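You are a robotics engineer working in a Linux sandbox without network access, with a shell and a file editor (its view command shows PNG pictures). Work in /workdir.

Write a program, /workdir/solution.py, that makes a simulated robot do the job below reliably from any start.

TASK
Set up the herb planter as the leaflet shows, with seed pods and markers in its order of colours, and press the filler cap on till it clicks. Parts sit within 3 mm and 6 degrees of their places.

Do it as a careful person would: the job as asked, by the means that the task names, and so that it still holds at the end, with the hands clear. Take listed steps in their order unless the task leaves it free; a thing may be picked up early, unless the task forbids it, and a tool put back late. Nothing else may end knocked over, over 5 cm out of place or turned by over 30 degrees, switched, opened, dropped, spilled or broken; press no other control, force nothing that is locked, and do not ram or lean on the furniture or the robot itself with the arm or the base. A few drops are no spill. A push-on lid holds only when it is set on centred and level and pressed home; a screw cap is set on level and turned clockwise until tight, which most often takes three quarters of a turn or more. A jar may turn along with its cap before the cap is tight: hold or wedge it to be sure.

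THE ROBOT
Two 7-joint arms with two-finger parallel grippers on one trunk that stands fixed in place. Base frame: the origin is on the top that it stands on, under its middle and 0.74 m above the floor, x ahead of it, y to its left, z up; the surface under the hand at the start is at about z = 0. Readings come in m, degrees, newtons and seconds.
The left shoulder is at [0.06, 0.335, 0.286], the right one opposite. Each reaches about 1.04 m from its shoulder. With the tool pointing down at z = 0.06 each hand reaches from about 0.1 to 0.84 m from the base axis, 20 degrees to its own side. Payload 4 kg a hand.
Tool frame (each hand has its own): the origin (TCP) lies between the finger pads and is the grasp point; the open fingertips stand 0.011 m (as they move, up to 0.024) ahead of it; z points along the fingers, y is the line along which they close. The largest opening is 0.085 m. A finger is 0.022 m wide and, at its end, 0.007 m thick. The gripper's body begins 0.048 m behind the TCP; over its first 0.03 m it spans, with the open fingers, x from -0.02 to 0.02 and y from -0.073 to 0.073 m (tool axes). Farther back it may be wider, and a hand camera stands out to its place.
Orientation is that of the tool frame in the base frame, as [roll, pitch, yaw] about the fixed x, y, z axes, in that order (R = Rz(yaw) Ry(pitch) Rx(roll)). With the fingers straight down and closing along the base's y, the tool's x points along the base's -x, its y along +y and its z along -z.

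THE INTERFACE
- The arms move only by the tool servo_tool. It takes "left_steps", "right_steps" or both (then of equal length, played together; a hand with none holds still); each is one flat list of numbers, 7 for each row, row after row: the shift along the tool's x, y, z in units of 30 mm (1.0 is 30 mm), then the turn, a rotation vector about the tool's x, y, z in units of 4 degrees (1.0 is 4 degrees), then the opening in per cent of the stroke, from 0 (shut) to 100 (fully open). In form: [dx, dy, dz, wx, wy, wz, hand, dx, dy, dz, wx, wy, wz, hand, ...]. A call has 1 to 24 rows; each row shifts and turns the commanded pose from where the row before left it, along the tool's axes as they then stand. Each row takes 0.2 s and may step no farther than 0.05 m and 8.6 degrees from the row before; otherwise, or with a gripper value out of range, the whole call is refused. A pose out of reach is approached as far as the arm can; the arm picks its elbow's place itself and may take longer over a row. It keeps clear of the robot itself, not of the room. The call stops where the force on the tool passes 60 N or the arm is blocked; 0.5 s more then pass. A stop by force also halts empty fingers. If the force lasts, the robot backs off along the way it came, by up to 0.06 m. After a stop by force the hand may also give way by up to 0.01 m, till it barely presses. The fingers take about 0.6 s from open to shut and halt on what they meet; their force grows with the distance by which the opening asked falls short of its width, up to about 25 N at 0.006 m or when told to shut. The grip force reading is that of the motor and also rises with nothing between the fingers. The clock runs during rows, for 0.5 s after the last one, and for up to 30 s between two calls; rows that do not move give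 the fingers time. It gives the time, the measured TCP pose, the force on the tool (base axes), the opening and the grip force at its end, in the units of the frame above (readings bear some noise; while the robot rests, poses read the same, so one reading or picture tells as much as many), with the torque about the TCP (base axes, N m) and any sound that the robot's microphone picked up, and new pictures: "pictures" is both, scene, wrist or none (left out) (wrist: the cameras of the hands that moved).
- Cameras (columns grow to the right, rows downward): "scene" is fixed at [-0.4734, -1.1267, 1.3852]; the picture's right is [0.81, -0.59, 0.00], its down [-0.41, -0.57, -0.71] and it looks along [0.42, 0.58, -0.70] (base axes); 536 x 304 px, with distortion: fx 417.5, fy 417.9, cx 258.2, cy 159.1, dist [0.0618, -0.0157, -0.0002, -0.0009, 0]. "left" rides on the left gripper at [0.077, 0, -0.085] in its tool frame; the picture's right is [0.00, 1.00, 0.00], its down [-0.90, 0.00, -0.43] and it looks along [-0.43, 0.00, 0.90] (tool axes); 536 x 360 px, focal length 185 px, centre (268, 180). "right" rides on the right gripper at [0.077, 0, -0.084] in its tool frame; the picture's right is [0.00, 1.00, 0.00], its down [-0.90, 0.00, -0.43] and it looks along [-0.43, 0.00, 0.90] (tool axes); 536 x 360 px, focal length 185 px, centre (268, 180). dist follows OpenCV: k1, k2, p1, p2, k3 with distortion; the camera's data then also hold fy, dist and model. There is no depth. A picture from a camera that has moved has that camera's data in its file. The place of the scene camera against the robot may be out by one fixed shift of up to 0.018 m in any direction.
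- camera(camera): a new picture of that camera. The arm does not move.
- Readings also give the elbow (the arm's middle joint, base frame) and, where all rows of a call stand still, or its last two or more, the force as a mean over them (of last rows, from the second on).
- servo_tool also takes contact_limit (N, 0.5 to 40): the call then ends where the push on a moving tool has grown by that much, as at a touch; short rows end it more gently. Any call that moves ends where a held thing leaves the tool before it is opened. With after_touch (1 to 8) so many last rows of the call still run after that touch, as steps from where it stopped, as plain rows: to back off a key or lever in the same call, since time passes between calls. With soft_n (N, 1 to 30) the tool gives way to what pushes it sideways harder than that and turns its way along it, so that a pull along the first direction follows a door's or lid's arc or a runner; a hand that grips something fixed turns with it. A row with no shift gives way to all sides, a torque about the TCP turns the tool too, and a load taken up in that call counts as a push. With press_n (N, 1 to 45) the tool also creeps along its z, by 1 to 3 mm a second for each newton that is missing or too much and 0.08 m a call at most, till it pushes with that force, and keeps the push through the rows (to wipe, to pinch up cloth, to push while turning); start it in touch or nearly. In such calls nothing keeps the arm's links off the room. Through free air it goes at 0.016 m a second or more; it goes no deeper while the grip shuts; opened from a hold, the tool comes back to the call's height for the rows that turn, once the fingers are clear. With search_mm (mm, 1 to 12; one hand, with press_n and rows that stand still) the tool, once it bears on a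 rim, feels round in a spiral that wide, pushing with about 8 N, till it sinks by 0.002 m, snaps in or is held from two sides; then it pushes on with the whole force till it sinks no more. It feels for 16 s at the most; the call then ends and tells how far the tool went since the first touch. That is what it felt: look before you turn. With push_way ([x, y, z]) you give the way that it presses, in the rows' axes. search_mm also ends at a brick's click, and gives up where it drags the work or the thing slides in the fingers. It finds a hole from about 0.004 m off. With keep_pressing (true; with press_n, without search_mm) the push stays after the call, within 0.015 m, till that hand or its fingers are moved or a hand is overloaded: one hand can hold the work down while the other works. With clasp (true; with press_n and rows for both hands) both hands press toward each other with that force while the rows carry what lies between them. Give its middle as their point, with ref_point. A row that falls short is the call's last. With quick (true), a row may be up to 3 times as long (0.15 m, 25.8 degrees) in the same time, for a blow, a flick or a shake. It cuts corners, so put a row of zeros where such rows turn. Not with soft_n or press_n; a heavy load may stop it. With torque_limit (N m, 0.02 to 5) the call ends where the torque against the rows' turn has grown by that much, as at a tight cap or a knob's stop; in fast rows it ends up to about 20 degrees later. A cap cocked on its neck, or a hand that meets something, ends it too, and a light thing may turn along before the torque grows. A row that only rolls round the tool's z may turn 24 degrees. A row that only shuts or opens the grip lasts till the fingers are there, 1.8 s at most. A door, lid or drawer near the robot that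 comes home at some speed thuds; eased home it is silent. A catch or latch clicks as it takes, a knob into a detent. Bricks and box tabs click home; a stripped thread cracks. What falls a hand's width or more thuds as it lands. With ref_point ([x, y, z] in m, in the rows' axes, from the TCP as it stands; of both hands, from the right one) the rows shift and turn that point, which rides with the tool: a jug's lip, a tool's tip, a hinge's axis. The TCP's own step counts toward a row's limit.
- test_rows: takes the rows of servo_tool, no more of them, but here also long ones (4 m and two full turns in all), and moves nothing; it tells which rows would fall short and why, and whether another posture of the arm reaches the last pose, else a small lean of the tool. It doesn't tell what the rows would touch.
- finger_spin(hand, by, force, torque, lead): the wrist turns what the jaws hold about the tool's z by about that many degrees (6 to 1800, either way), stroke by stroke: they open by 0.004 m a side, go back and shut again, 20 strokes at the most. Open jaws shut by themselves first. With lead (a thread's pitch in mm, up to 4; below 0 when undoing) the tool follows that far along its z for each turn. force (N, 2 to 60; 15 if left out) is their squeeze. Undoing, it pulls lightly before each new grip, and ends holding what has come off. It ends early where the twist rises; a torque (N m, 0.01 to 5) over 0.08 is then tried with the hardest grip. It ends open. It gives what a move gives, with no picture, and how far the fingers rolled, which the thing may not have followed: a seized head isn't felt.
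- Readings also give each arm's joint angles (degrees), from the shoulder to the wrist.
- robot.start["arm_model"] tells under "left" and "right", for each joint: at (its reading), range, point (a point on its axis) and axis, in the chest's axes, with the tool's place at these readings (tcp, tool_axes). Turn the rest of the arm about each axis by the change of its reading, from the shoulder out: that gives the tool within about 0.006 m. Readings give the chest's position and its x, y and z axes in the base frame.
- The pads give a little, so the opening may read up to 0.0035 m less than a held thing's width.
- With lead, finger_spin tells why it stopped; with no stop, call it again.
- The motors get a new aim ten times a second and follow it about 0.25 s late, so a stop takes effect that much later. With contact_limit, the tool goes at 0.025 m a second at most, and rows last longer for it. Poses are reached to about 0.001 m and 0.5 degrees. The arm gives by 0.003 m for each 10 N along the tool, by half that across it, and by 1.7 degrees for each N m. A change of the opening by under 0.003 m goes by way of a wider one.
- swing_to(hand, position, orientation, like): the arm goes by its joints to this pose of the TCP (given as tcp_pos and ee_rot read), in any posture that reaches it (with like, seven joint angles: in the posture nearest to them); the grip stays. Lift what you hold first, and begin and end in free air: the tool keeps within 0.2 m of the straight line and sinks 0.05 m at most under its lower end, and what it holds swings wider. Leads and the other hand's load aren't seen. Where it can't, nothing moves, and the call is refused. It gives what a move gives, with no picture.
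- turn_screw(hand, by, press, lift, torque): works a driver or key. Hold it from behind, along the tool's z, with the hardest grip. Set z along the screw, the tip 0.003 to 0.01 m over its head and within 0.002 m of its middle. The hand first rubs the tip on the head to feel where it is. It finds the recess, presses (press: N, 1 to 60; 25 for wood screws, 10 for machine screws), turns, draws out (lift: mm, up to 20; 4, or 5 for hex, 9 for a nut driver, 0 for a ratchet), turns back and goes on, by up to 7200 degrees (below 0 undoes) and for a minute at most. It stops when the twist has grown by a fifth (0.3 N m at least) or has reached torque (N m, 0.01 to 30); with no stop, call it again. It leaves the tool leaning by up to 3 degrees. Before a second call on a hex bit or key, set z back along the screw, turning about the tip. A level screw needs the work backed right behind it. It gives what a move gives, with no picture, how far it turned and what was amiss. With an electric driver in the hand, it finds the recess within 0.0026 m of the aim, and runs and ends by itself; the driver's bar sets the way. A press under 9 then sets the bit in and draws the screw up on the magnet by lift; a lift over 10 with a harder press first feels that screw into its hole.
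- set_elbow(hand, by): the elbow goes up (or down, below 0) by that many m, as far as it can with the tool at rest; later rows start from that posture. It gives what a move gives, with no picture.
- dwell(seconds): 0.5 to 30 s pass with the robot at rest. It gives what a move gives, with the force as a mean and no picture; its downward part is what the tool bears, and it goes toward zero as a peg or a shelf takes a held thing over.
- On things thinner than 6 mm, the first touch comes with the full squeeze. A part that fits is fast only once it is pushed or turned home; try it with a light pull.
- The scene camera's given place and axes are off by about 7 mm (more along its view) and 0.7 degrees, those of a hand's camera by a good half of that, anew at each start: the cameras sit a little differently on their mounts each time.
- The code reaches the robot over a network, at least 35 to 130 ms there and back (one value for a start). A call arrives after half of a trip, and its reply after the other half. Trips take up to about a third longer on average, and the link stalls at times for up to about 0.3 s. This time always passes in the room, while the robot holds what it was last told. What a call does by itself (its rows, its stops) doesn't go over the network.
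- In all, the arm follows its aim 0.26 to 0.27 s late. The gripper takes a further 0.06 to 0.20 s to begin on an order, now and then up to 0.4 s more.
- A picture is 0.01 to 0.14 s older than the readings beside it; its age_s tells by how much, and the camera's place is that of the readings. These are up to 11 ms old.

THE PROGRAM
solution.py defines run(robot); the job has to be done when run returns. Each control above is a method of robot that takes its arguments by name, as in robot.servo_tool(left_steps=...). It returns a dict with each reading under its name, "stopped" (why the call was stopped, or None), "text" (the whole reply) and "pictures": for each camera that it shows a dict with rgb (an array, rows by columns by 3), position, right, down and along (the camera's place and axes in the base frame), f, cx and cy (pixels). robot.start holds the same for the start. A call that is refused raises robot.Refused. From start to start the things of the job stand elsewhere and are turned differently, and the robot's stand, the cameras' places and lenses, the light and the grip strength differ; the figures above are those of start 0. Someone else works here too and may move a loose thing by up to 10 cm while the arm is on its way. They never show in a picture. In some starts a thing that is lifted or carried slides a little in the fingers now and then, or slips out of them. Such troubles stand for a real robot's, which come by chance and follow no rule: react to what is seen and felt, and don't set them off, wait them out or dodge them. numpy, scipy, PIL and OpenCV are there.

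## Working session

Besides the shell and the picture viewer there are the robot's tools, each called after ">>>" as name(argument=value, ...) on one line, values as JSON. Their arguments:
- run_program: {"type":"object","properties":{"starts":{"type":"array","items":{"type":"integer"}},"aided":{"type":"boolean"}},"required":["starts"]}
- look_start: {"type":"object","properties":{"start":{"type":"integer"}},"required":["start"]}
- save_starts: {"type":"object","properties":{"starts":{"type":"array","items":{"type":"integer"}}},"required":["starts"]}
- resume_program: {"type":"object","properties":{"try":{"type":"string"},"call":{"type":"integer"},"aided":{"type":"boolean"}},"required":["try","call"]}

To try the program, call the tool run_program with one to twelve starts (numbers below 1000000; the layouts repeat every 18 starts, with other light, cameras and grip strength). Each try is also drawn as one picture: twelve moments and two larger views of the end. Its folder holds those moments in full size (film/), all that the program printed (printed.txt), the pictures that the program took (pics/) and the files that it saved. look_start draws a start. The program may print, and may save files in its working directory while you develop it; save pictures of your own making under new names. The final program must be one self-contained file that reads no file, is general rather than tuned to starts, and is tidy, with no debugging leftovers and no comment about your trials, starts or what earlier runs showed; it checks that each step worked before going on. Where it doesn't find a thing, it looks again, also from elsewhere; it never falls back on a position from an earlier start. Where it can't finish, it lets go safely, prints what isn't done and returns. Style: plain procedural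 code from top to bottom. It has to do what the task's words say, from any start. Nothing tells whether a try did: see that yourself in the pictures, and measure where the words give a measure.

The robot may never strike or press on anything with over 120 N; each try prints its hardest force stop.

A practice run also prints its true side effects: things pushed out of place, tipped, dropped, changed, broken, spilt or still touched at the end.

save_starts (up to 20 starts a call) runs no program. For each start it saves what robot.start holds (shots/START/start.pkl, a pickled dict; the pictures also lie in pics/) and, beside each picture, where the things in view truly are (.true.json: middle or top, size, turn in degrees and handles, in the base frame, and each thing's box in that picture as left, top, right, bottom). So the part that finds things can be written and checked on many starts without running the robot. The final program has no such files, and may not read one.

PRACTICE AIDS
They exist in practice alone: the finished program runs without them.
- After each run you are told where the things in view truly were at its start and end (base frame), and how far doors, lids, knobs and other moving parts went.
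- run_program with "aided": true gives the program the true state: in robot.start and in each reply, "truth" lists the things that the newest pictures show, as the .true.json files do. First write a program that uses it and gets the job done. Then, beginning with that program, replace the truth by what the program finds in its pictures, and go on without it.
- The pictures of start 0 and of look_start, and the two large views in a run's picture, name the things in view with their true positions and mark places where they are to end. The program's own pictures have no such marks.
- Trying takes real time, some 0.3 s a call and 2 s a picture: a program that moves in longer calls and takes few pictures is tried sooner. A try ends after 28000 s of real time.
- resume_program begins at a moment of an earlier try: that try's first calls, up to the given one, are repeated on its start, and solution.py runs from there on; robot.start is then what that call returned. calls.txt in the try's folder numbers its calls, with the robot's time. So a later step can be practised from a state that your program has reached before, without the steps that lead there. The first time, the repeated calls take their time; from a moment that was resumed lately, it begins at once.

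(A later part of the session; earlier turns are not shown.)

View /workdir/runs/012_start4/film.png

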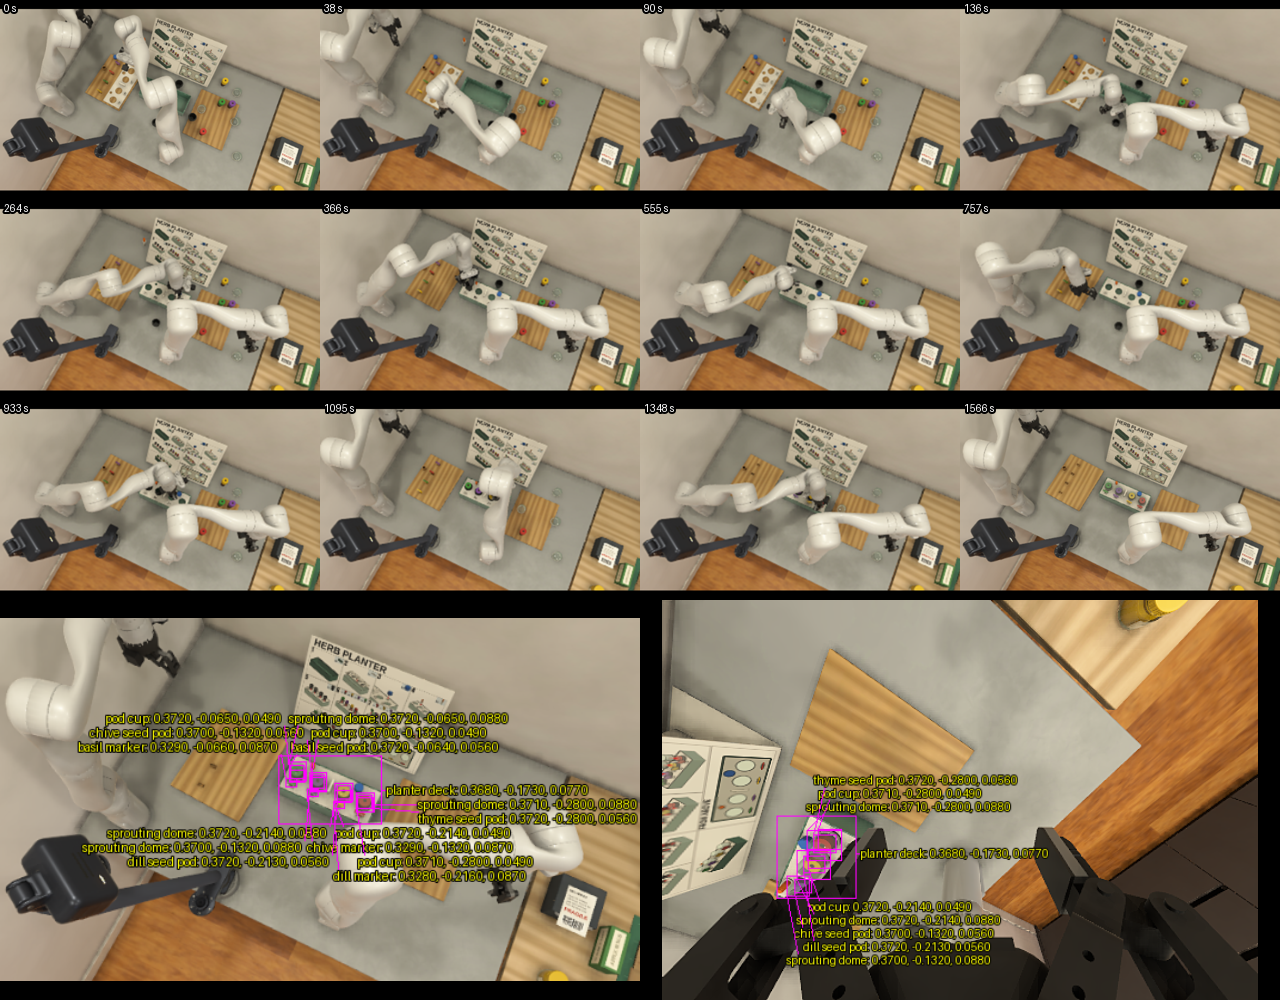

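```bash
cd /workdir && cat > lg.sh <<'E'
#!/bin/bash
# compact log of a run
grep -v '^   pic\|spot\|^ 0\.\|^elbow' runs/$1/printed.txt | awk '!/^   \./ || /stopped|heard|left the|blocked/' | grep -v 'changed by as much' | sed 's/np.float64//g; s/array//g; s/  */ /g; s/\[ /[/g' | cut -c1-${2:-200}
E
chmod +x lg.sh; ./lg.sh 012_start4 | sed -n '215,330p' | grep -v "AUDIT.*pod"; echo ======; ./lg.sh 012_start0 260 | head -90
```

```text
PICK red pod right lean 10 total 2.6 [0.2599 -0.4572 0.008 ] tilt 0 goal 108
PUT red pod score 1.2 [0.3724 -0.2815 0.0214]
 hold red pod match 0.81 91 first 0.81 shift [-1.3 0.5 -0.9] [0.1 -1.5 -0. ]
 hold red pod match 0.68 91 first 0.68 shift [-0.3 0.1 0. ] [0. -0.4 -0. ]
 lower ((0.0), 0) [0.2 -0.5 1.7]
CONFIRM red pod ('0.72 41', ([-0.2, -0.7, 0.3]), 0.1)
PICK green marker right lean 0 total 3.4 [0.3009 0.1918 0.008 ] tilt 0 goal -108
 AUDIT green marker [1.2 0.7 -0.9] tilt 0/0 
 AUDIT green marker [1.1 1.1 -0.9] tilt 0/0 
PUT green marker score 1.7 [0.3284 -0.0657 0.065 ]
 hold green marker match 0.55 13 first 0.55 shift [-0.2 0.1 -0.4] [0. 0.1 0.1]
 AUDIT green marker [-0.4 1.9 0.2] tilt 0/0; green marker [-0.2 1.7 0.6] tilt 0/0 
 hold green marker match 0.60 11 first 0.60 shift [0.2 0.1 -0.2] [0. -0. 0.]
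 AUDIT green marker [0.4 1.7 -0.1] tilt 0/0; green marker [0.5 1.9 0. ] tilt 0/0 
 lower ((0.0), 0) [0.1 0.2 12.1]
 lower ((-1.2), 0) [0.2 1.6 0.7]
CONFIRM green marker ('0.79 38', ([0.9, 1.2, -0. ]), 0.1)
 AUDIT green marker [0.4 0.3 -0.9] tilt 0/0 
PICK yellow marker right lean 0 total 3.2 [0.2308 0.1965 0.008 ] tilt 0 goal 42
 AUDIT yellow marker [1. 1.8 -0.9] tilt 0/0 
 AUDIT yellow marker [1.1 1.9 -0.9] tilt 0/0 
PUT yellow marker score 1.5 [0.3291 -0.2157 0.065 ]
 hold yellow marker match 0.52 11 first 0.52 shift [-0.2 0.1 -0.1] [0. 0. 0.1]
 AUDIT yellow marker [-0.6 1.5 -0.8] tilt 0/0; yellow marker [-0.4 1.3 -0.7] tilt 0/0 
 hold yellow marker match 0.50 11 first 0.50 shift [-0.3 0.1 -0.2] [0. 0.1 0.1]
 AUDIT yellow marker [-0.1 1.5 -0.9] tilt 0/0; yellow marker [0. 1.1 -0.8] tilt 0/0 
 lower ((0.0), 0) [-1. 0.3 12.8]
 lower ((-1.2), 0) [-0.5 0.8 13. ]
 lower ((1.2), 0) [-0.6 -0.2 10.4]
 lower ((0.0), -1.0) [-0.9 0.4 10. ]
 lower ((0.0), 1.0) [1.1 0.3 13.8]
 lower ((-1.2), -1.0) [-0.7 1.2 0. ]
CONFIRM yellow marker ('0.65 38', ([0.1, 1.7, 0.1]), 0.1)
 AUDIT yellow marker [1.1 0.3 -0.9] tilt 0/0 
PICK purple marker left lean 0 total 3.4 [0.4409 0.1822 0.008 ] tilt 0 goal -42
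 AUDIT purple marker [1.3 2.4 -0.9] tilt 0/0 
 AUDIT purple marker [1.1 2.6 -0.9] tilt 0/0 
PUT purple marker score 1.7 [0.3287 -0.1317 0.065 ]
 hold purple marker match 0.00 0 first 0.00 shift [0. 0. 0.] [-0. -0. 0.]
 AUDIT purple marker [0.3 2. -0.7] tilt 0/1; purple marker [0.3 2. -0.7] tilt 0/1 
 hold purple marker match 0.00 0 first 0.00 shift [0. 0. 0.] [-0. -0. 0.]
 AUDIT purple marker [0.2 2. -0.1] tilt 0/1; purple marker [0.2 2. -0.1] tilt 0/1 
 lower ((0.0), 0) [0.1 -0.1 13.3]
 lower ((-1.2), 0) [-0. 1.9 -0.1]
CONFIRM purple marker ('0.81 38', ([0.2, 1.2, -0.1]), 0.0)
 AUDIT purple marker [-0.3 0.3 -0.9] tilt 0/0 
PICK red marker left lean 10 total 3.2 [0.3708 0.187 0.008 ] tilt 0 goal 108
PUT red marker score 1.7 [0.3294 -0.2817 0.065 ]
 hold red marker match 0.51 8 first 0.51 shift [0. 0. 0.1] [0. -0. 0.]
 hold red marker match 0.48 8 first 0.48 shift [-0.3 0. -0. ] [0. 0.1 0. ]
 lower ((0.0), 0) [-0.8 -0.1 12.9]
 lower ((-1.2), 0) [0. 0.3 13.1]
 lower ((1.2), 0) [-0.3 -0.5 13.1]
 lower ((0.0), -1.0) [-0.8 0.6 11.4]
 lower ((0.0), 1.0) [1. -0.5 14.1]
 lower ((-1.2), -1.0) [-1.4 1.5 10.5]
 lower ((-1.2), 1.0) [1.8 1. 14.2]
 lower ((1.2), -1.0) [-1.2 -2. 14.2]
 lower ((1.2), 1.0) [1.2 -1.7 14.1]
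 lower ((-2.4), 0) [-0.3 1.3 13.4]
 lower ((2.4), 0) [-0.1 -2.2 14. ]
 lower ((-2.4), -1.0) [-0.7 2.2 0.1]
CONFIRM red marker ('0.79 39', ([-0.4, 1.5, -0.1]), 0.1)
PICK dome right lean 0 total 3.2 [0.4062 -0.6057 0.0093] tilt 12 goal -108
 AUDIT dome [-1. -2.1 0.4] tilt 16/16 
GONE dome [0.2227 -0.6854 0. ] False
 AUDIT dome [-0.9 -2. -0.5] tilt 17/16 
survey 42 views 5 need 0.0149
PICK dome right lean 0 total 3.3 [0.405 -0.6063 0.0068] tilt 17 goal -108
 AUDIT dome [-1. -2.1 -0.4] tilt 17/16 
 AUDIT dome [-0.7 -2.2 -0.5] tilt 17/16 
PUT dome score 1.6 [0.3714 -0.0655 0.0679]
 hold dome match 0.52 191 first 0.52 shift [0.9 0.4 0.1] [-0.2 1.6 -0. ]
 AUDIT dome [-1.2 0.4 0.1] tilt 0/2; dome [-1.4 0.9 0. ] tilt 2/2 
 hold dome match 0.59 191 first 0.59 shift [0.5 0.3 -0.8] [-0.1 1. 0. ]
 AUDIT dome [-1.8 0.8 -0.4] tilt 0/0; dome [-1.9 1.1 0.4] tilt 1/0 
 lower ((0.0), 0) [1. 0.3 11.8]
 lower ((-1.2), 0) [-0.6 1.2 2.1]
CONFIRM dome ('0.53 167', ([0.4, 1.9, 0.1]), 0.4)
 AUDIT dome [-1.6 -0.5 -0.6] tilt 0/0 
PICK dome right lean 0 total 3.1 [0.583 -0.5571 0. ] tilt 0 goal -42
 AUDIT dome [-1.3 -0.4 -0.5] tilt 0/0 
 AUDIT dome [-0.9 -1.2 -0.5] tilt 0/0 
PUT dome score 1.4 [0.3717 -0.1315 0.0679]
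 hold dome match 0.63 194 first 0.63 shift [0.8 0.6 -0.9] [-0.3 0.7 -0. ]
 AUDIT dome [1. 0.6 -1. ] tilt 0/0; dome [1.8 0.7 -0.1] tilt 1/0 
 hold dome match 0.62 195 first 0.62 shift [0.4 0.2 -0.6] [-0.1 0.8 -0. ]
 AUDIT dome [1.5 0.8 0. ] tilt 0/1; dome [1.7 0.7 0.6] tilt 1/1 
 lower ((0.0), 0) [0.1 0.4 1.7]
CONFIRM dome ('0.67 175', ([-0.3, -0.8, -0.2]), 0.7)
 AUDIT dome [1.7 0.5 -0.6] tilt 0/0 
PICK dome right lean 10 total 3.1 [0.3932 -0.4018 0.008 ] tilt 0 goal 108
 AUDIT dome [0.8 -1.8 -0.5] tilt 0/0 
 AUDIT dome [1. -1.4 -0.5] tilt 0/0 
PUT dome score 1.6 [0.3724 -0.2815 0.0679]
 hold dome match 0.56 188 first 0.56 shift [1. 0.5 -2. ] [-0.3 0.7 0. ]
 AUDIT dome [1.5 -0.4 -1.7] tilt 0/0; dome [2.3 -1.2 0.1] tilt 1/0 
 hold dome match 0.55 187 first 0.55 shift [0.2 0.1 -0.3] [-0.1 0.4 0. ]
 AUDIT dome [2.3 -1.7 0.8] tilt 0/1; dome [2.3 -1.9 1.1] tilt 1/1 
 lower ((0.0), 0) [0.2 0.3 1.7]
CONFIRM dome ('0.55 170', ([-1. , 0. , 0.4]), 0.3)
 AUDIT dome [1.4 -1.5 -0.6] tilt 0/0 
PICK dome right lean 10 total 3.0 [0.2208 -0.6849 0. ] tilt 0 goal 42
 AUDIT dome [-1.9 -0.2 -0.5] tilt 0/0 
 AUDIT dome [-1.7 -0.4 -0.5] tilt 0/0 
PUT dome score 1.4 [0.3721 -0.2155 0.0679]
 hold dome match 0.61 188 first 0.61 shift [2. 0.5 -1.9] [-0.3 0.9 0. ]
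 AUDIT dome [0.2 -0.4 -1.6] tilt 0/0; dome [1.3 -2.1 -0.1] tilt 1/0 
 hold dome match 0.61 188 first 0.61 shift [0.1 0.2 -0.2] [-0.1 0. 0. ]
 AUDIT dome [1.9 -2.1 -0.1] tilt 0/1; dome [1.8 -2.3 0.1] tilt 0/1 
======
calibrate [('tank', [0.3166, -0.0223, 0.0], 0.0, 0.88)] [-1. -1.5 1.5 0.4 1.2 1.5] [-2. 1.8 -6.1 1.1 7. -5.3]
bounds [0.16, 0.13, 0.47]
order (0, 1, 2, 3) 9.3059 7.8092
survey 414 views 29 need 0.3722
calibrate [('deck', [0.3016, 0.226, 0.0087], 0.1, 0.95), ('tank', [0.3165, -0.0224, 0.0], 0.0, 0.83)] [-1.9 -1.7 -3.8 2.4 6.4 -3. ] [-1.3 2.2 -6.4 1.8 5.1 -6.7]
 AUDIT deck [-0.4 -0. 0.2] tilt 0/0; green pod [-0.1 0. 0. ] tilt 0/0; green marker [-0.4 -0.1 -0.9] tilt 0/0; purple pod [-0.2 -0.2 0. ] tilt 0/0; purple marker [-0.5 -0.1 -0.9] tilt 0/0; yellow pod [-0.2 -0.2 0. ] tilt 0/0; yellow marker [0.3 0.3 -0.9] tilt 
PICK deck right lean 0 total 3.1 [0.3016 0.226 0.0087] tilt 0 goal -108
 AUDIT deck [-0.3 0. 0.2] tilt 0/0 
 AUDIT deck [-0.2 0.1 0.2] tilt 0/0 
PUT deck score 1.4 [0.3165 -0.0224 0.0604]
 hold deck match 0.81 283 first 0.81 shift [0.2 0. -0.2] [0. -0.2 0. ]
 AUDIT deck [-0.3 0. 0.2] tilt 0/0; deck [-0. -0. 0.4] tilt 0/0 
 hold deck match 0.80 283 first 0.80 shift [0.1 0. -0. ] [-0. 0. 0.]
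 AUDIT deck [-0.2 0. 1. ] tilt 0/0; deck [-0.1 -0. 1. ] tilt 0/0 
 lower ((0.0), 0) [-0.2 0.7 1.5]
survey 4 views 3 need 0.0001
calibrate [('deck', [0.3181, -0.0211, 0.059], 0.1, 0.91), ('tank', [0.3187, -0.0217, 0.0], 0.0, 0.77)] [0. 0. 0. 0. 0. 0.] [-1.9 -1. -6. 0.7 4.4 -4.3]
 AUDIT deck [2.2 1. -1.5] tilt 0/0 
PICK cap left lean 0 total 2.8 [0.5072 0.2662 0. ] tilt 0 goal -108
PUT cap score 1.2 [0.356 -0.0961 0.0588]
 hold cap match 0.74 24 first 0.74 shift [-0.1 0. 1. ] [-0. 1.1 0. ]
 hold cap match 0.70 27 first 0.70 shift [0.9 0. -1. ] [0. 0.3 -0. ]
 lower ((0.0), 0) [-0.4 -0.5 5.9]
 lower ((-1.2), 0) [1.3 -0.6 6. ]
 lower ((1.2), 0) [-0.6 -0.7 6. ]
 lower ((0.0), -1.0) [0.4 1.3 6.1]
 lower ((0.0), 1.0) [0. -1.1 5.8]
 lower ((-1.2), -1.0) [1.1 1.9 6.1]
 lower ((-1.2), 1.0) [2. -0.8 6.1]
 lower ((1.2), -1.0) [-0.5 1. 5.9]
 lower ((1.2), 1.0) [-1.2 -1.5 6. ]
 lower ((-2.4), 0) [2.2 -0.5 5.8]
 lower ((2.4), 0) [-2.1 2. 5.6]
 lower ((-2.4), -1.0) [2.4 -0.2 6.1]
 lower ((-2.4), 1.0) [2.2 -2.8 6. ]
 lower ((2.4), -1.0) [-2.2 0.7 1.3]
 . l 373.1 n 6 p [0.353 -0.096 0.092] err [-0.1 -0.4 -1.5] 0.2 sw -32 roll 198 q7 -8.8 F [-3.6, 4.7, 15.3] w 0.0277 {'press_n': 14, 'push_way': [0.02268733357278136, -0.00348975295409165, 0.9997365185486011]} {'heard': 'snap'}
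CONFIRM cap ('0.84 60', ([-3.9, -0.5, -0.8]), 0.1)
PICK gauge left lean 0 total 3.2 [0.3357 0.4935 0. ] tilt 0 goal -108
GONE green marker [0.2686 0.3229 0.008 ] False
GONE red marker [0.3387 0.3213 0.008 ] False
survey 47 views 6 need 0.0049
 AUDIT deck [1.2 1. -0.1] tilt 0/0; green pod [-0.1 0. 0. ] tilt 0/0; purple pod [-0.2 -0.2 0. ] tilt 0/0; purple marker [-0.5 -0.1 -0.9] tilt 0/0; yellow pod [-0.2 -0.2 0. ] tilt 0/0; yellow marker [0.3 0.3 -0.9] tilt 0/0; red pod [-0.4 -0.4 0. ] tilt 0/0; ga
PICK gauge left lean 0 total 3.2 [0.3333 0.4951 -0. ] tilt 0 goal -108
 AUDIT gauge [-1.8 -3.2 -0.8] tilt 0/0 
PUT gauge score 1.6 [0.3583 0.0539 0.0148]
 hold gauge match 0.34 18 first 0.34 shift [0.3 0.1 -0. ] [-0.1 0.2 -0. ]
 AUDIT gauge [-2.6 2.3 0.1] tilt 0/0; gauge [-2.5 2.1 0.2] tilt 0/0 
 hold gauge match 0.45 17 first 0.45 shift [-0.6 0.1 -0.2] [-0. -0.4 0. ]
 AUDIT gauge [-2.4 1.7 -0.8] tilt 0/1; gauge [-2.6 1.9 -0.6] tilt 0/1 
 lower ((0.0), 0) [0.6 1. 50.3]
 lower ((-1.2), 0) [1.1 -0.8 50.5]
 lower ((1.2), 0) [-1.5 -0.1 50.4]
 lower ((0.0), -1.0) [0.3 0.3 50.3]
 lower ((0.0), 1.0) [-0.6 -0.4 50.5]
 lower ((-1.2), -1.0) [1.9 0.2 50.6]
 lower ((-1.2), 1.0) [-0.9 -1.7 50.5]
 lower ((1.2), -1.0) [0.3 1.3 50.3]
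 lower ((1.2), 1.0) [-1.5 0.2 0.5]
CONFIRM gauge ('0.64 52', ([-2.1, -0.3, -0. ]), 0.2)
PICK cup left lean 0 total 3.0 [0.0457 -0.2135 -0. ] tilt 0 goal -42
 AUDIT cup [-1.8 -3.1 -3.8] tilt 0/0 
GONE yellow pod [0.1618 -0.1412 0. ] False
 AUDIT cup [-2.2 -3.3 -5. ] tilt 1/0 
 . r 521.0 n 14 p [0.32 -0.492 0.301] err [118.5 -330.7 120.6] 0.6 sw -0 roll 156 q7 -23.1 F [-0.9, 0.2, 0.3] w 0.0853 stopped in row 5 (left hand): the arm was blocked (arm near the other arm); the commanded pose is now the meas {'stops so far': 1}
 . l 521.7 n 7 p [0.044 -0.218 0.182] err [-246.9 -109.6 -38.1] 6.5 sw -24 roll 316 q7 -132.9 F [1.1, 0.4, 0.1] w 0.0662 stopped in row 1 (left hand): the arm was blocked (arm near the other arm); the commanded pose is now the meas {'stops so far': 2}
 . r 522.6 n 12 p [0.322 -0.487 0.3 ] err [168.7 -356.8 119.7] 15.4 sw -1 roll 155 q7 -24.2 F [0.5, -0.3, 0.0] w 0.0853 stopped in row 2 (left hand): the arm was blocked (arm near the other arm); the commanded pose is now the meas {'stops so far': 3}
 . r 526.1 n 10 p [0.328 -0.458 0.29 ] err [127. -296.7 110.5] 51.5 sw -0 roll 155 q7 -23.8 F [0.2, -0.5, 0.1] w 0.0853 stopped in row 3 (left hand): the arm was blocked (arm near the other arm); the commanded pose is now the meas {'stops so far': 4}
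 . r 529.4 n 11 p [0.328 -0.459 0.291] err [175.4 -328.1 110.9] 61.4 sw -0 roll 155 q7 -23.8 F [0.5, 0.0, 0.0] w 0.0853 stopped in row 1 (left hand): the arm was blocked (arm near the other arm); the commanded pose is now the meas {'stops so far': 5}
 . r 532.9 n 9 p [0.331 -0.428 0.282] err [130. -266.5 102.3] 22.1 sw -0 roll 153 q7 -26.1 F [1.1, -0.1, 1.0] w 0.0853 stopped in row 3 (left hand): the arm was blocked (arm near the other arm); the commanded pose is now the meas {'stops so far': 6}
 . r 536.1 n 9 p [0.331 -0.429 0.282] err [129.9 -267.2 102.5] 45.8 sw -0 roll 153 q7 -26.1 F [0.0, 0.4, -0.2] w 0.0853 stopped in row 1 (left hand): the arm was blocked (arm near the other arm); the commanded pose is now the meas {'stops so far': 7}
 . r 539.3 n 7 p [0.331 -0.429 0.283] err [91.1 -224.9 102.6] 28.9 sw -0 roll 153 q7 -26.1 F [0.0, 0.4, 0.4] w 0.0853 stopped in row 1 (left hand): the arm was blocked (arm near the other arm); the commanded pose is now the meas {'stops so far': 8}
 . r 542.5 n 7 p [0.331 -0.429 0.282] err [91.1 -224.9 102.5] 37.6 sw -0 roll 153 q7 -26.1 F [-1.0, 0.8, 0.1] w 0.0853 stopped in row 1 (left hand): the arm was blocked (arm near the other arm); the commanded pose is now the meas {'stops so far': 9}
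 . r 549.8 n 10 p [0.299 -0.139 0.197] err [39.8 -46.7 17. ] 0.9 sw -14 roll 88 q7 -108.4 F [0.0, 0.4, 0.0] w 0.0853 stopped in row 10 (left hand): the arm was blocked (arm near the other arm); the commanded pose is now the mea {'stops so far': 10}
survey 43 views 10 need 0.1274
 AUDIT deck [1.2 1. -0.1] tilt 0/0; green pod [-0.1 0. 0. ] tilt 0/0; purple pod [-0.2 -0.2 0. ] tilt 0/0; purple marker [-0.5 -0.1 -0.9] tilt 0/0; yellow marker [0.3 0.3 -0.9] tilt 0/0; red pod [-0.4 -0.4 0. ] tilt 0/0; cap [-0. -0.1 -0.9] tilt 0/0; gauge [-0
survey 414 views 25 need 0.3513
 AUDIT deck [1.2 1. -0.1] tilt 0/0; green pod [-0.1 0. 0. ] tilt 0/0; purple pod [-0.2 -0.2 0. ] tilt 0/0; purple marker [-0.5 -0.1 -0.9] tilt 0/0; yellow marker [0.3 0.3 -0.9] tilt 0/0; red pod [-0.4 -0.4 0. ] tilt 0/0; cap [-0. -0.1 -0.9] tilt 0/0; gauge [-0
PICK cup left lean 10 total 2.9 [0.1488 0.0232 -0. ] tilt 0 goal -108
 AUDIT cup [-0.3 3.5 -0.3] tilt 0/0 
 AUDIT cup [-0.8 3.2 -0.3] tilt 0/0 
PUT cup score 1.1 [0.3224 0.087 0.0185]
 hold cup match 0.78 53 first 0.78 shift [-1. 0.4 2.7] [-0.1 -0. 0. ]
 AUDIT cup [-0.2 2.3 0.1] tilt 0/1; cup [-0.9 3.6 -2.4] tilt 0/1 
 hold cup match 0.53 53 first 0.53 shift [-0.2 0.2 0.3] [0. 0.1 -0. ]
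 AUDIT cup [-1.5 3.5 -1.7] tilt 0/1; cup [-1.8 3.7 -2. ] tilt 0/1 
 lower ((0.0), 0) [0.1 0.2 1.2]
CONFIRM cup ('0.87 55', ([-0.5, -0.1, -1.2]), 0.2)
 AUDIT cup [-0.6 4. -0.8] tilt 0/0 
PICK cup left lean -10 total 2.9 [0.327 -0.2698 0.008 ] tilt 0 goal -42
```

```bash
cd /workdir && ./lg.sh 012_start13 220 | grep -v "lower\|AUDIT deck" | head -120; grep -n -B12 -A3 'r 521.0' runs/012_start0/printed.txt | cut -c1-300
```

```text
calibrate [('tank', [0.3164, -0.0225, 0.0], 0.0, 0.85)] [-1.9 -1. 0.4 1.1 -1.8 -0.4] [-1.1 -1.6 -8.3 2.5 5.1 -1.4]
bounds [0.19, 0.14, 0.39]
order (0, 1, 2, 3) 8.0037 6.7702
survey 413 views 28 need 0.3406
calibrate [('deck', [0.304, 0.2408, 0.0084], 0.2, 0.92), ('tank', [0.3165, -0.0224, 0.0], 0.0, 0.8)] [-4.4 1.7 -2.6 3.4 3.2 3.6] [0.2 -1.7 -8.1 3.3 2.2 -3.5]
PICK deck right lean 0 total 3.1 [0.304 0.2408 0.0084] tilt 0 goal -108
PUT deck score 1.4 [0.3165 -0.0224 0.0604]
 hold deck match 0.78 283 first 0.78 shift [-0. 0.1 -0. ] [0.1 -0.1 0. ]
 hold deck match 0.75 283 first 0.75 shift [0.1 0.1 -0.1] [-0. -0. -0.]
survey 4 views 2 need 0.0352
calibrate [('deck', [0.3143, -0.0212, 0.059], 0.1, 0.83), ('tank', [0.3138, -0.0207, 0.0], 0.0, 0.76)] [0. 0. 0. 0. 0. 0.] [-1.1 -0.6 -5.7 1.4 1.9 -6.1]
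PICK cap left lean 0 total 2.8 [0.5257 0.3162 0. ] tilt 0 goal -108
PUT cap score 1.0 [0.3524 -0.0962 0.0588]
 hold cap match 0.41 24 first 0.41 shift [0.1 0. 1.5] [-0. 0.7 -0. ]
 AUDIT cap [0.9 -1.2 0.4] tilt 0/1; cap [0.9 -1.2 -1.1] tilt 0/1 
 hold cap match 0.39 26 first 0.39 shift [-0.4 0. 0.4] [-0. 0.4 -0. ]
 AUDIT cap [0.4 -1.1 -1.1] tilt 0/1; cap [0.1 -0.7 -1.5] tilt 1/1 
 . l 294.3 n 6 p [0.355 -0.098 0.091] err [0.3 0. -1.3] 0.2 sw -27 roll 154 q7 31.4 F [-0.7, 2.6, 13.4] w 0.0282 {'press_n': 14, 'push_way': [0.010471784116245794, -0.003490460020591765, 0.9999390773573494]} {'heard': 's
CONFIRM cap ('0.76 60', ([-1.7, -2.4, -1. ]), 0.1)
 AUDIT cap [-1.6 -0.2 -1. ] tilt 0/0 
PICK gauge left lean 10 total 3.1 [0.2336 0.5021 0. ] tilt 0 goal -108
 AUDIT gauge [2.8 -2.7 -0.7] tilt 0/0 
PUT gauge score 1.6 [0.3542 0.0538 0.0148]
 hold gauge match 0.14 27 first 0.14 shift [-1. 0. -0.1] [-0. -0.7 0. ]
 AUDIT gauge [1. -1.1 -0.9] tilt 0/1; gauge [0.7 -0.7 -0.7] tilt 1/1 
 hold gauge match 0.07 27 first 0.07 shift [-1.5 0. -0.2] [-0. -1.1 0. ]
 AUDIT gauge [1.3 -1.2 -0.9] tilt 0/0; gauge [1. -0.6 -0.5] tilt 1/0 
CONFIRM gauge ('0.65 54', ([-2.4, -0.8, -0.2]), 0.4)
 AUDIT gauge [-0.8 -1.2 -0.9] tilt 0/0 
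PICK cup left lean 0 total 3.0 [0.1597 -0.1457 -0. ] tilt 0 goal -42
 AUDIT cup [-3.1 0.1 -0.3] tilt 0/0 
GONE cup [0.2732 -0.2212 0.008 ] False
 AUDIT cup [-3.5 1.1 -4. ] tilt 0/0 
survey 48 views 12 need 0.1158
PICK cup left lean 0 total 3.0 [0.2717 -0.2199 0.008 ] tilt 0 goal -42
 AUDIT cup [-2.3 0.7 -0.3] tilt 0/0 
 AUDIT cup [-4. 0.8 -4. ] tilt 1/0 
PUT cup score 1.4 [0.3183 0.0208 0.0185]
 hold cup match 0.29 41 first 0.29 shift [-3.4 0.1 2.6] [-0. -2. 0.]
 AUDIT cup [0.8 1.1 -1.7] tilt 0/1; cup [2.4 2.8 -4.3] tilt 2/1 
 hold cup match 0.25 45 first 0.25 shift [1.1 0. 1.8] [0. 2.7 0. ]
 AUDIT cup [0.1 1. -2.2] tilt 0/1; cup [0.3 1.2 -4. ] tilt 3/1 
CONFIRM cup ('0.87 64', ([-1.8, 1.6, -1.5]), 0.2)
 AUDIT cup [-0.7 0.8 -0.8] tilt 0/0 
PICK cup left lean 0 total 3.0 [0.1555 -0.1452 -0.0037] tilt 0 goal 42
 AUDIT cup [-3.5 0.8 -3.7] tilt 1/0 
 AUDIT cup [-3.5 0.2 -3.6] tilt 1/0 
PUT cup score 1.4 [0.3183 -0.0632 0.0185]
 hold cup match 0.30 43 first 0.30 shift [-3.8 0.1 3.1] [-0. -1.6 -0. ]
 AUDIT cup [-0.1 1.2 -1.2] tilt 0/1; cup [-2.3 3.3 -4.3] tilt 2/1 
 hold cup match 0.19 45 first 0.19 shift [0.1 0.1 2.1] [0. 1.8 0. ]
 AUDIT cup [-0.5 0.9 -1.8] tilt 0/1; cup [-1.2 1.5 -4. ] tilt 2/1 
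CONFIRM cup ('0.86 66', ([-0.9, -3.5, -1.8]), 0.1)
 AUDIT cup [-1.7 0.8 -0.8] tilt 0/0 
PICK cup right lean 10 total 2.9 [0.4407 -0.2119 0.008 ] tilt 0 goal -108
 AUDIT cup [0.4 2. -0.3] tilt 0/0 
 AUDIT cup [-1. 3.6 -3.9] tilt 1/0 
PICK FAILED
survey 41 views 11 need 0.063
PICK cup right lean 10 total 2.9 [0.4396 -0.2119 0.008 ] tilt 0 goal -108
 AUDIT cup [-1.6 -0.3 -0.3] tilt 0/0 
 AUDIT cup [-1.3 -3.3 -3.6] tilt 1/0 
PUT cup score 1.3 [0.3182 0.0868 0.0185]
 hold cup match 0.45 75 first 0.45 shift [-0.7 -0.6 -0.8] [0.1 -3.2 -0. ]
 AUDIT cup [-3.4 -0.9 -3.1] tilt 0/2; cup [-2.3 -0.4 -2.3] tilt 3/2 
 hold cup match 0.36 74 first 0.36 shift [0.7 -0.3 -0.6] [-0.1 0.1 0. ]
 AUDIT cup [-2.1 -1.2 -2. ] tilt 0/2; cup [-1.4 -0.8 -1.6] tilt 0/2 
CONFIRM cup ('0.80 46', ([-0.4, 2.2, -0.9]), 0.1)
 AUDIT cup [-0.8 -1.2 -0.8] tilt 0/0 
PICK cup left lean 10 total 2.9 [0.0828 -0.2265 -0. ] tilt 0 goal 108
 AUDIT cup [2. -3.5 -3.1] tilt 0/0 
 AUDIT cup [2.7 -3.7 -3.3] tilt 1/0 
PUT cup score 1.3 [0.3184 -0.1292 0.0185]
 hold cup match 0.27 57 first 0.27 shift [-0.6 0. 1.5] [-0. -1.3 0. ]
 AUDIT cup [-1. -0.5 -1.2] tilt 0/0; cup [-1.2 -0.5 -2.5] tilt 1/0 
 hold cup match 0.22 55 first 0.22 shift [0.9 0.1 0.9] [-0. 0.2 0. ]
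 AUDIT cup [-0.4 0. -1.7] tilt 0/0; cup [0.2 -0. -2.7] tilt 0/0 
CONFIRM cup ('0.83 45', ([1.9, -2.5, -1.2]), 0.2)
 AUDIT cup [-1.6 -1.2 -0.8] tilt 0/0 
PICK purple pod left lean 0 total 2.9 [0.2008 -0.0573 -0. ] tilt 0 goal -42
 AUDIT purple pod [-2.7 2.2 -0. ] tilt 0/0 
 AUDIT purple pod [-2.4 2.7 -2.3] tilt 1/0 
PUT purple pod score 1.2 [0.3183 0.0208 0.0214]
 hold purple pod match 0.26 51 first 0.26 shift [0. 0.2 0.1] [-0.1 0.4 0. ]
 AUDIT purple pod [-1.2 0.9 -2.3] tilt 0/3; purple pod [-1.2 1.1 -2.4] tilt 0/3 
 hold purple pod match 0.21 54 first 0.21 shift [1.7 -0. -0.1] [0. 1.9 0. ]
 AUDIT purple pod [-1.2 1.1 -2.5] tilt 0/3; purple pod [-1.6 0.7 -2.3] tilt 2/3 
CONFIRM purple pod ('0.62 49', ([-1.7, 0.7, -0.5]), 0.4)
 AUDIT purple pod [-0.7 1.8 -0.6] tilt 0/0 
PICK red pod right lean 10 total 2.8 [0.436 -0.405 0.008] tilt 0 goal 108
 AUDIT red pod [-2.8 -0.2 -0. ] tilt 0/0 
GONE dome [0.6113 -0.3706 0. ] False
 AUDIT red pod [-3. -2.6 -3.1] tilt 1/0 
survey 35 views 4 need 0.0451
PICK red pod right lean 10 total 2.7 [0.4329 -0.408 0.0049] tilt 1 goal 108
 AUDIT red pod [-2. -1.1 -0. ] tilt 0/0 
 AUDIT red pod [-2.3 -1.9 -1.5] tilt 1/0 
PUT red pod score 1.2 [0.3184 -0.1292 0.0214]
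 hold red pod match 0.76 85 first 0.76 shift [-1.1 -0.2 0.1] [-0.1 -0.9 0. ]
 AUDIT red pod [-2.1 1.3 -1.6] tilt 0/1; red pod [-2.4 1.9 -1.5] tilt 1/1 
 hold red pod match 0.71 85 first 0.71 shift [-1. -0.2 0.6] [-0.1 -0.8 0. ]
 AUDIT red pod [-1.9 2. -1.8] tilt 0/2; red pod [-2.3 2.5 -2.2] tilt 1/2 
CONFIRM red pod ('0.61 43', ([1. , -0.7, -0.3]), 0.2)
 AUDIT red pod [-1.6 2.8 -0.6] tilt 0/0 
PICK yellow pod right lean 20 total 2.6 [0.1907 -0.5303 -0. ] tilt 0 goal 42
 AUDIT yellow pod [1.4 0.8 0. ] tilt 0/0 
 AUDIT yellow pod [1.3 1.8 -0. ] tilt 0/0 
PUT yellow pod score 1.2 [0.3183 -0.0632 0.0214]
 hold yellow pod match 0.79 91 first 0.79 shift [-1.6 -0. 2. ] [-0.2 -1.9 0.1]
 AUDIT yellow pod [-1.1 2.3 0.1] tilt 0/1; yellow pod [-1.7 3.2 -1.2] tilt 2/1 
 hold yellow pod match 0.66 91 first 0.66 shift [-0.8 -0.2 0.7] [-0. -0.4 0. ]
 AUDIT yellow pod [-2. 2.8 -1.9] tilt 0/2; yellow pod [-2.4 3.4 -2.3] tilt 1/2 
CONFIRM yellow pod ('0.54 47', ([1.4, -1. , -0.3]), 0.1)
 AUDIT yellow pod [-1.7 2.8 -0.6] tilt 0/0 
PICK green pod right lean 40 total 2.3 [0.1213 -0.4549 -0. ] tilt 0 goal -108
 AUDIT green pod [1.8 3. -0. ] tilt 0/0 
 AUDIT green pod [1.3 2.9 -0. ] tilt 0/0 
PUT green pod score 1.2 [0.3182 0.0868 0.0214]
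 hold green pod match 0.80 108 first 0.80 shift [-1.3 -0.5 2. ] [-0. -1.1 0. ]
 AUDIT green pod [2.6 -1.5 0.6] tilt 0/1; green pod [4.1 -2.4 -0.2] tilt 1/1 
471-   . l 513.5 n 1 p [ 0.047 -0.214  0.204] err [ 0.  -0.1  0.7] 0.2 sw -27 roll 315 q7 -130.4 F [-0.1, 0.2, 0.1] w 0.0851   
472-   pic 53
473-  AUDIT cup [-1.8 -3.1 -3.8] tilt 0/0 
474-   . l 514.9 n 1 p [ 0.044 -0.218  0.202] err [ 0.1 -0.5 -1.2] 0.2 sw -26 roll 317 q7 -132.6 F [0.5, -0.1, 0.1] w 0.0662   
475-   . l 515.9 n 9 p [ 0.044 -0.218  0.182] err [ -0.2  -1.1 100.1] 0.3 sw -24 roll 316 q7 -132.9 F [0.6, -0.4, -0.3] w 0.0662   
476-   . l 516.6 n 1 p [ 0.044 -0.218  0.182] err [0.  0.  0.3] 0.1 sw -24 roll 316 q7 -132.9 F [1.1, -0.1, -0.3] w 0.0662   
477-   pic 54
478-GONE yellow pod [ 0.1618 -0.1412  0.    ] False
479-  AUDIT cup [-2.2 -3.3 -5. ] tilt 1/0 
480-   . l 517.8 n 7 p [ 0.044 -0.218  0.182] err [-246.8 -109.5  -38.3] 6.5 sw -24 roll 316 q7 -132.9 F [-0.4, 0.0, 0.8] w 0.0662   
481-   . l 518.6 n 7 p [ 0.044 -0.218  0.182] err [-246.8 -109.5  -38.2] 6.5 sw -24 roll 316 q7 -132.9 F [-0.1, -0.4, 0.2] w 0.0662   
482-   . l 519.4 n 7 p [ 0.044 -0.218  0.182] err [-246.8 -109.5  -38.2] 6.5 sw -24 roll 316 q7 -132.9 F [-0.2, -0.2, -1.1] w 0.0662   
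483:   . r 521.0 n 14 p [ 0.32  -0.492  0.301] err [ 118.5 -330.7  120.6] 0.6 sw -0 roll 156 q7 -23.1 F [-0.9, 0.2, 0.3] w 0.0853  stopped in row 5 (left hand): the arm was blocked (arm near the other arm); the commanded pose is now the meas {'stops so far': 1}
484-   . l 521.7 n 7 p [ 0.044 -0.218  0.182] err [-246.9 -109.6  -38.1] 6.5 sw -24 roll 316 q7 -132.9 F [1.1, 0.4, 0.1] w 0.0662  stopped in row 1 (left hand): the arm was blocked (arm near the other arm); the commanded pose is now the meas {'stops so far': 2}
485-   . r 522.6 n 12 p [ 0.322 -0.487  0.3  ] err [ 168.7 -356.8  119.7] 15.4 sw -1 roll 155 q7 -24.2 F [0.5, -0.3, 0.0] w 0.0853  stopped in row 2 (left hand): the arm was blocked (arm near the other arm); the commanded pose is now the meas {'stops so far': 3}
486-   . l 523.4 n 7 p [ 0.046 -0.218  0.182] err [-245.1 -109.2  -38.2] 6.5 sw -25 roll 316 q7 -132.7 F [-0.4, -0.1, 1.0] w 0.0662   {'stops so far': 3}
```

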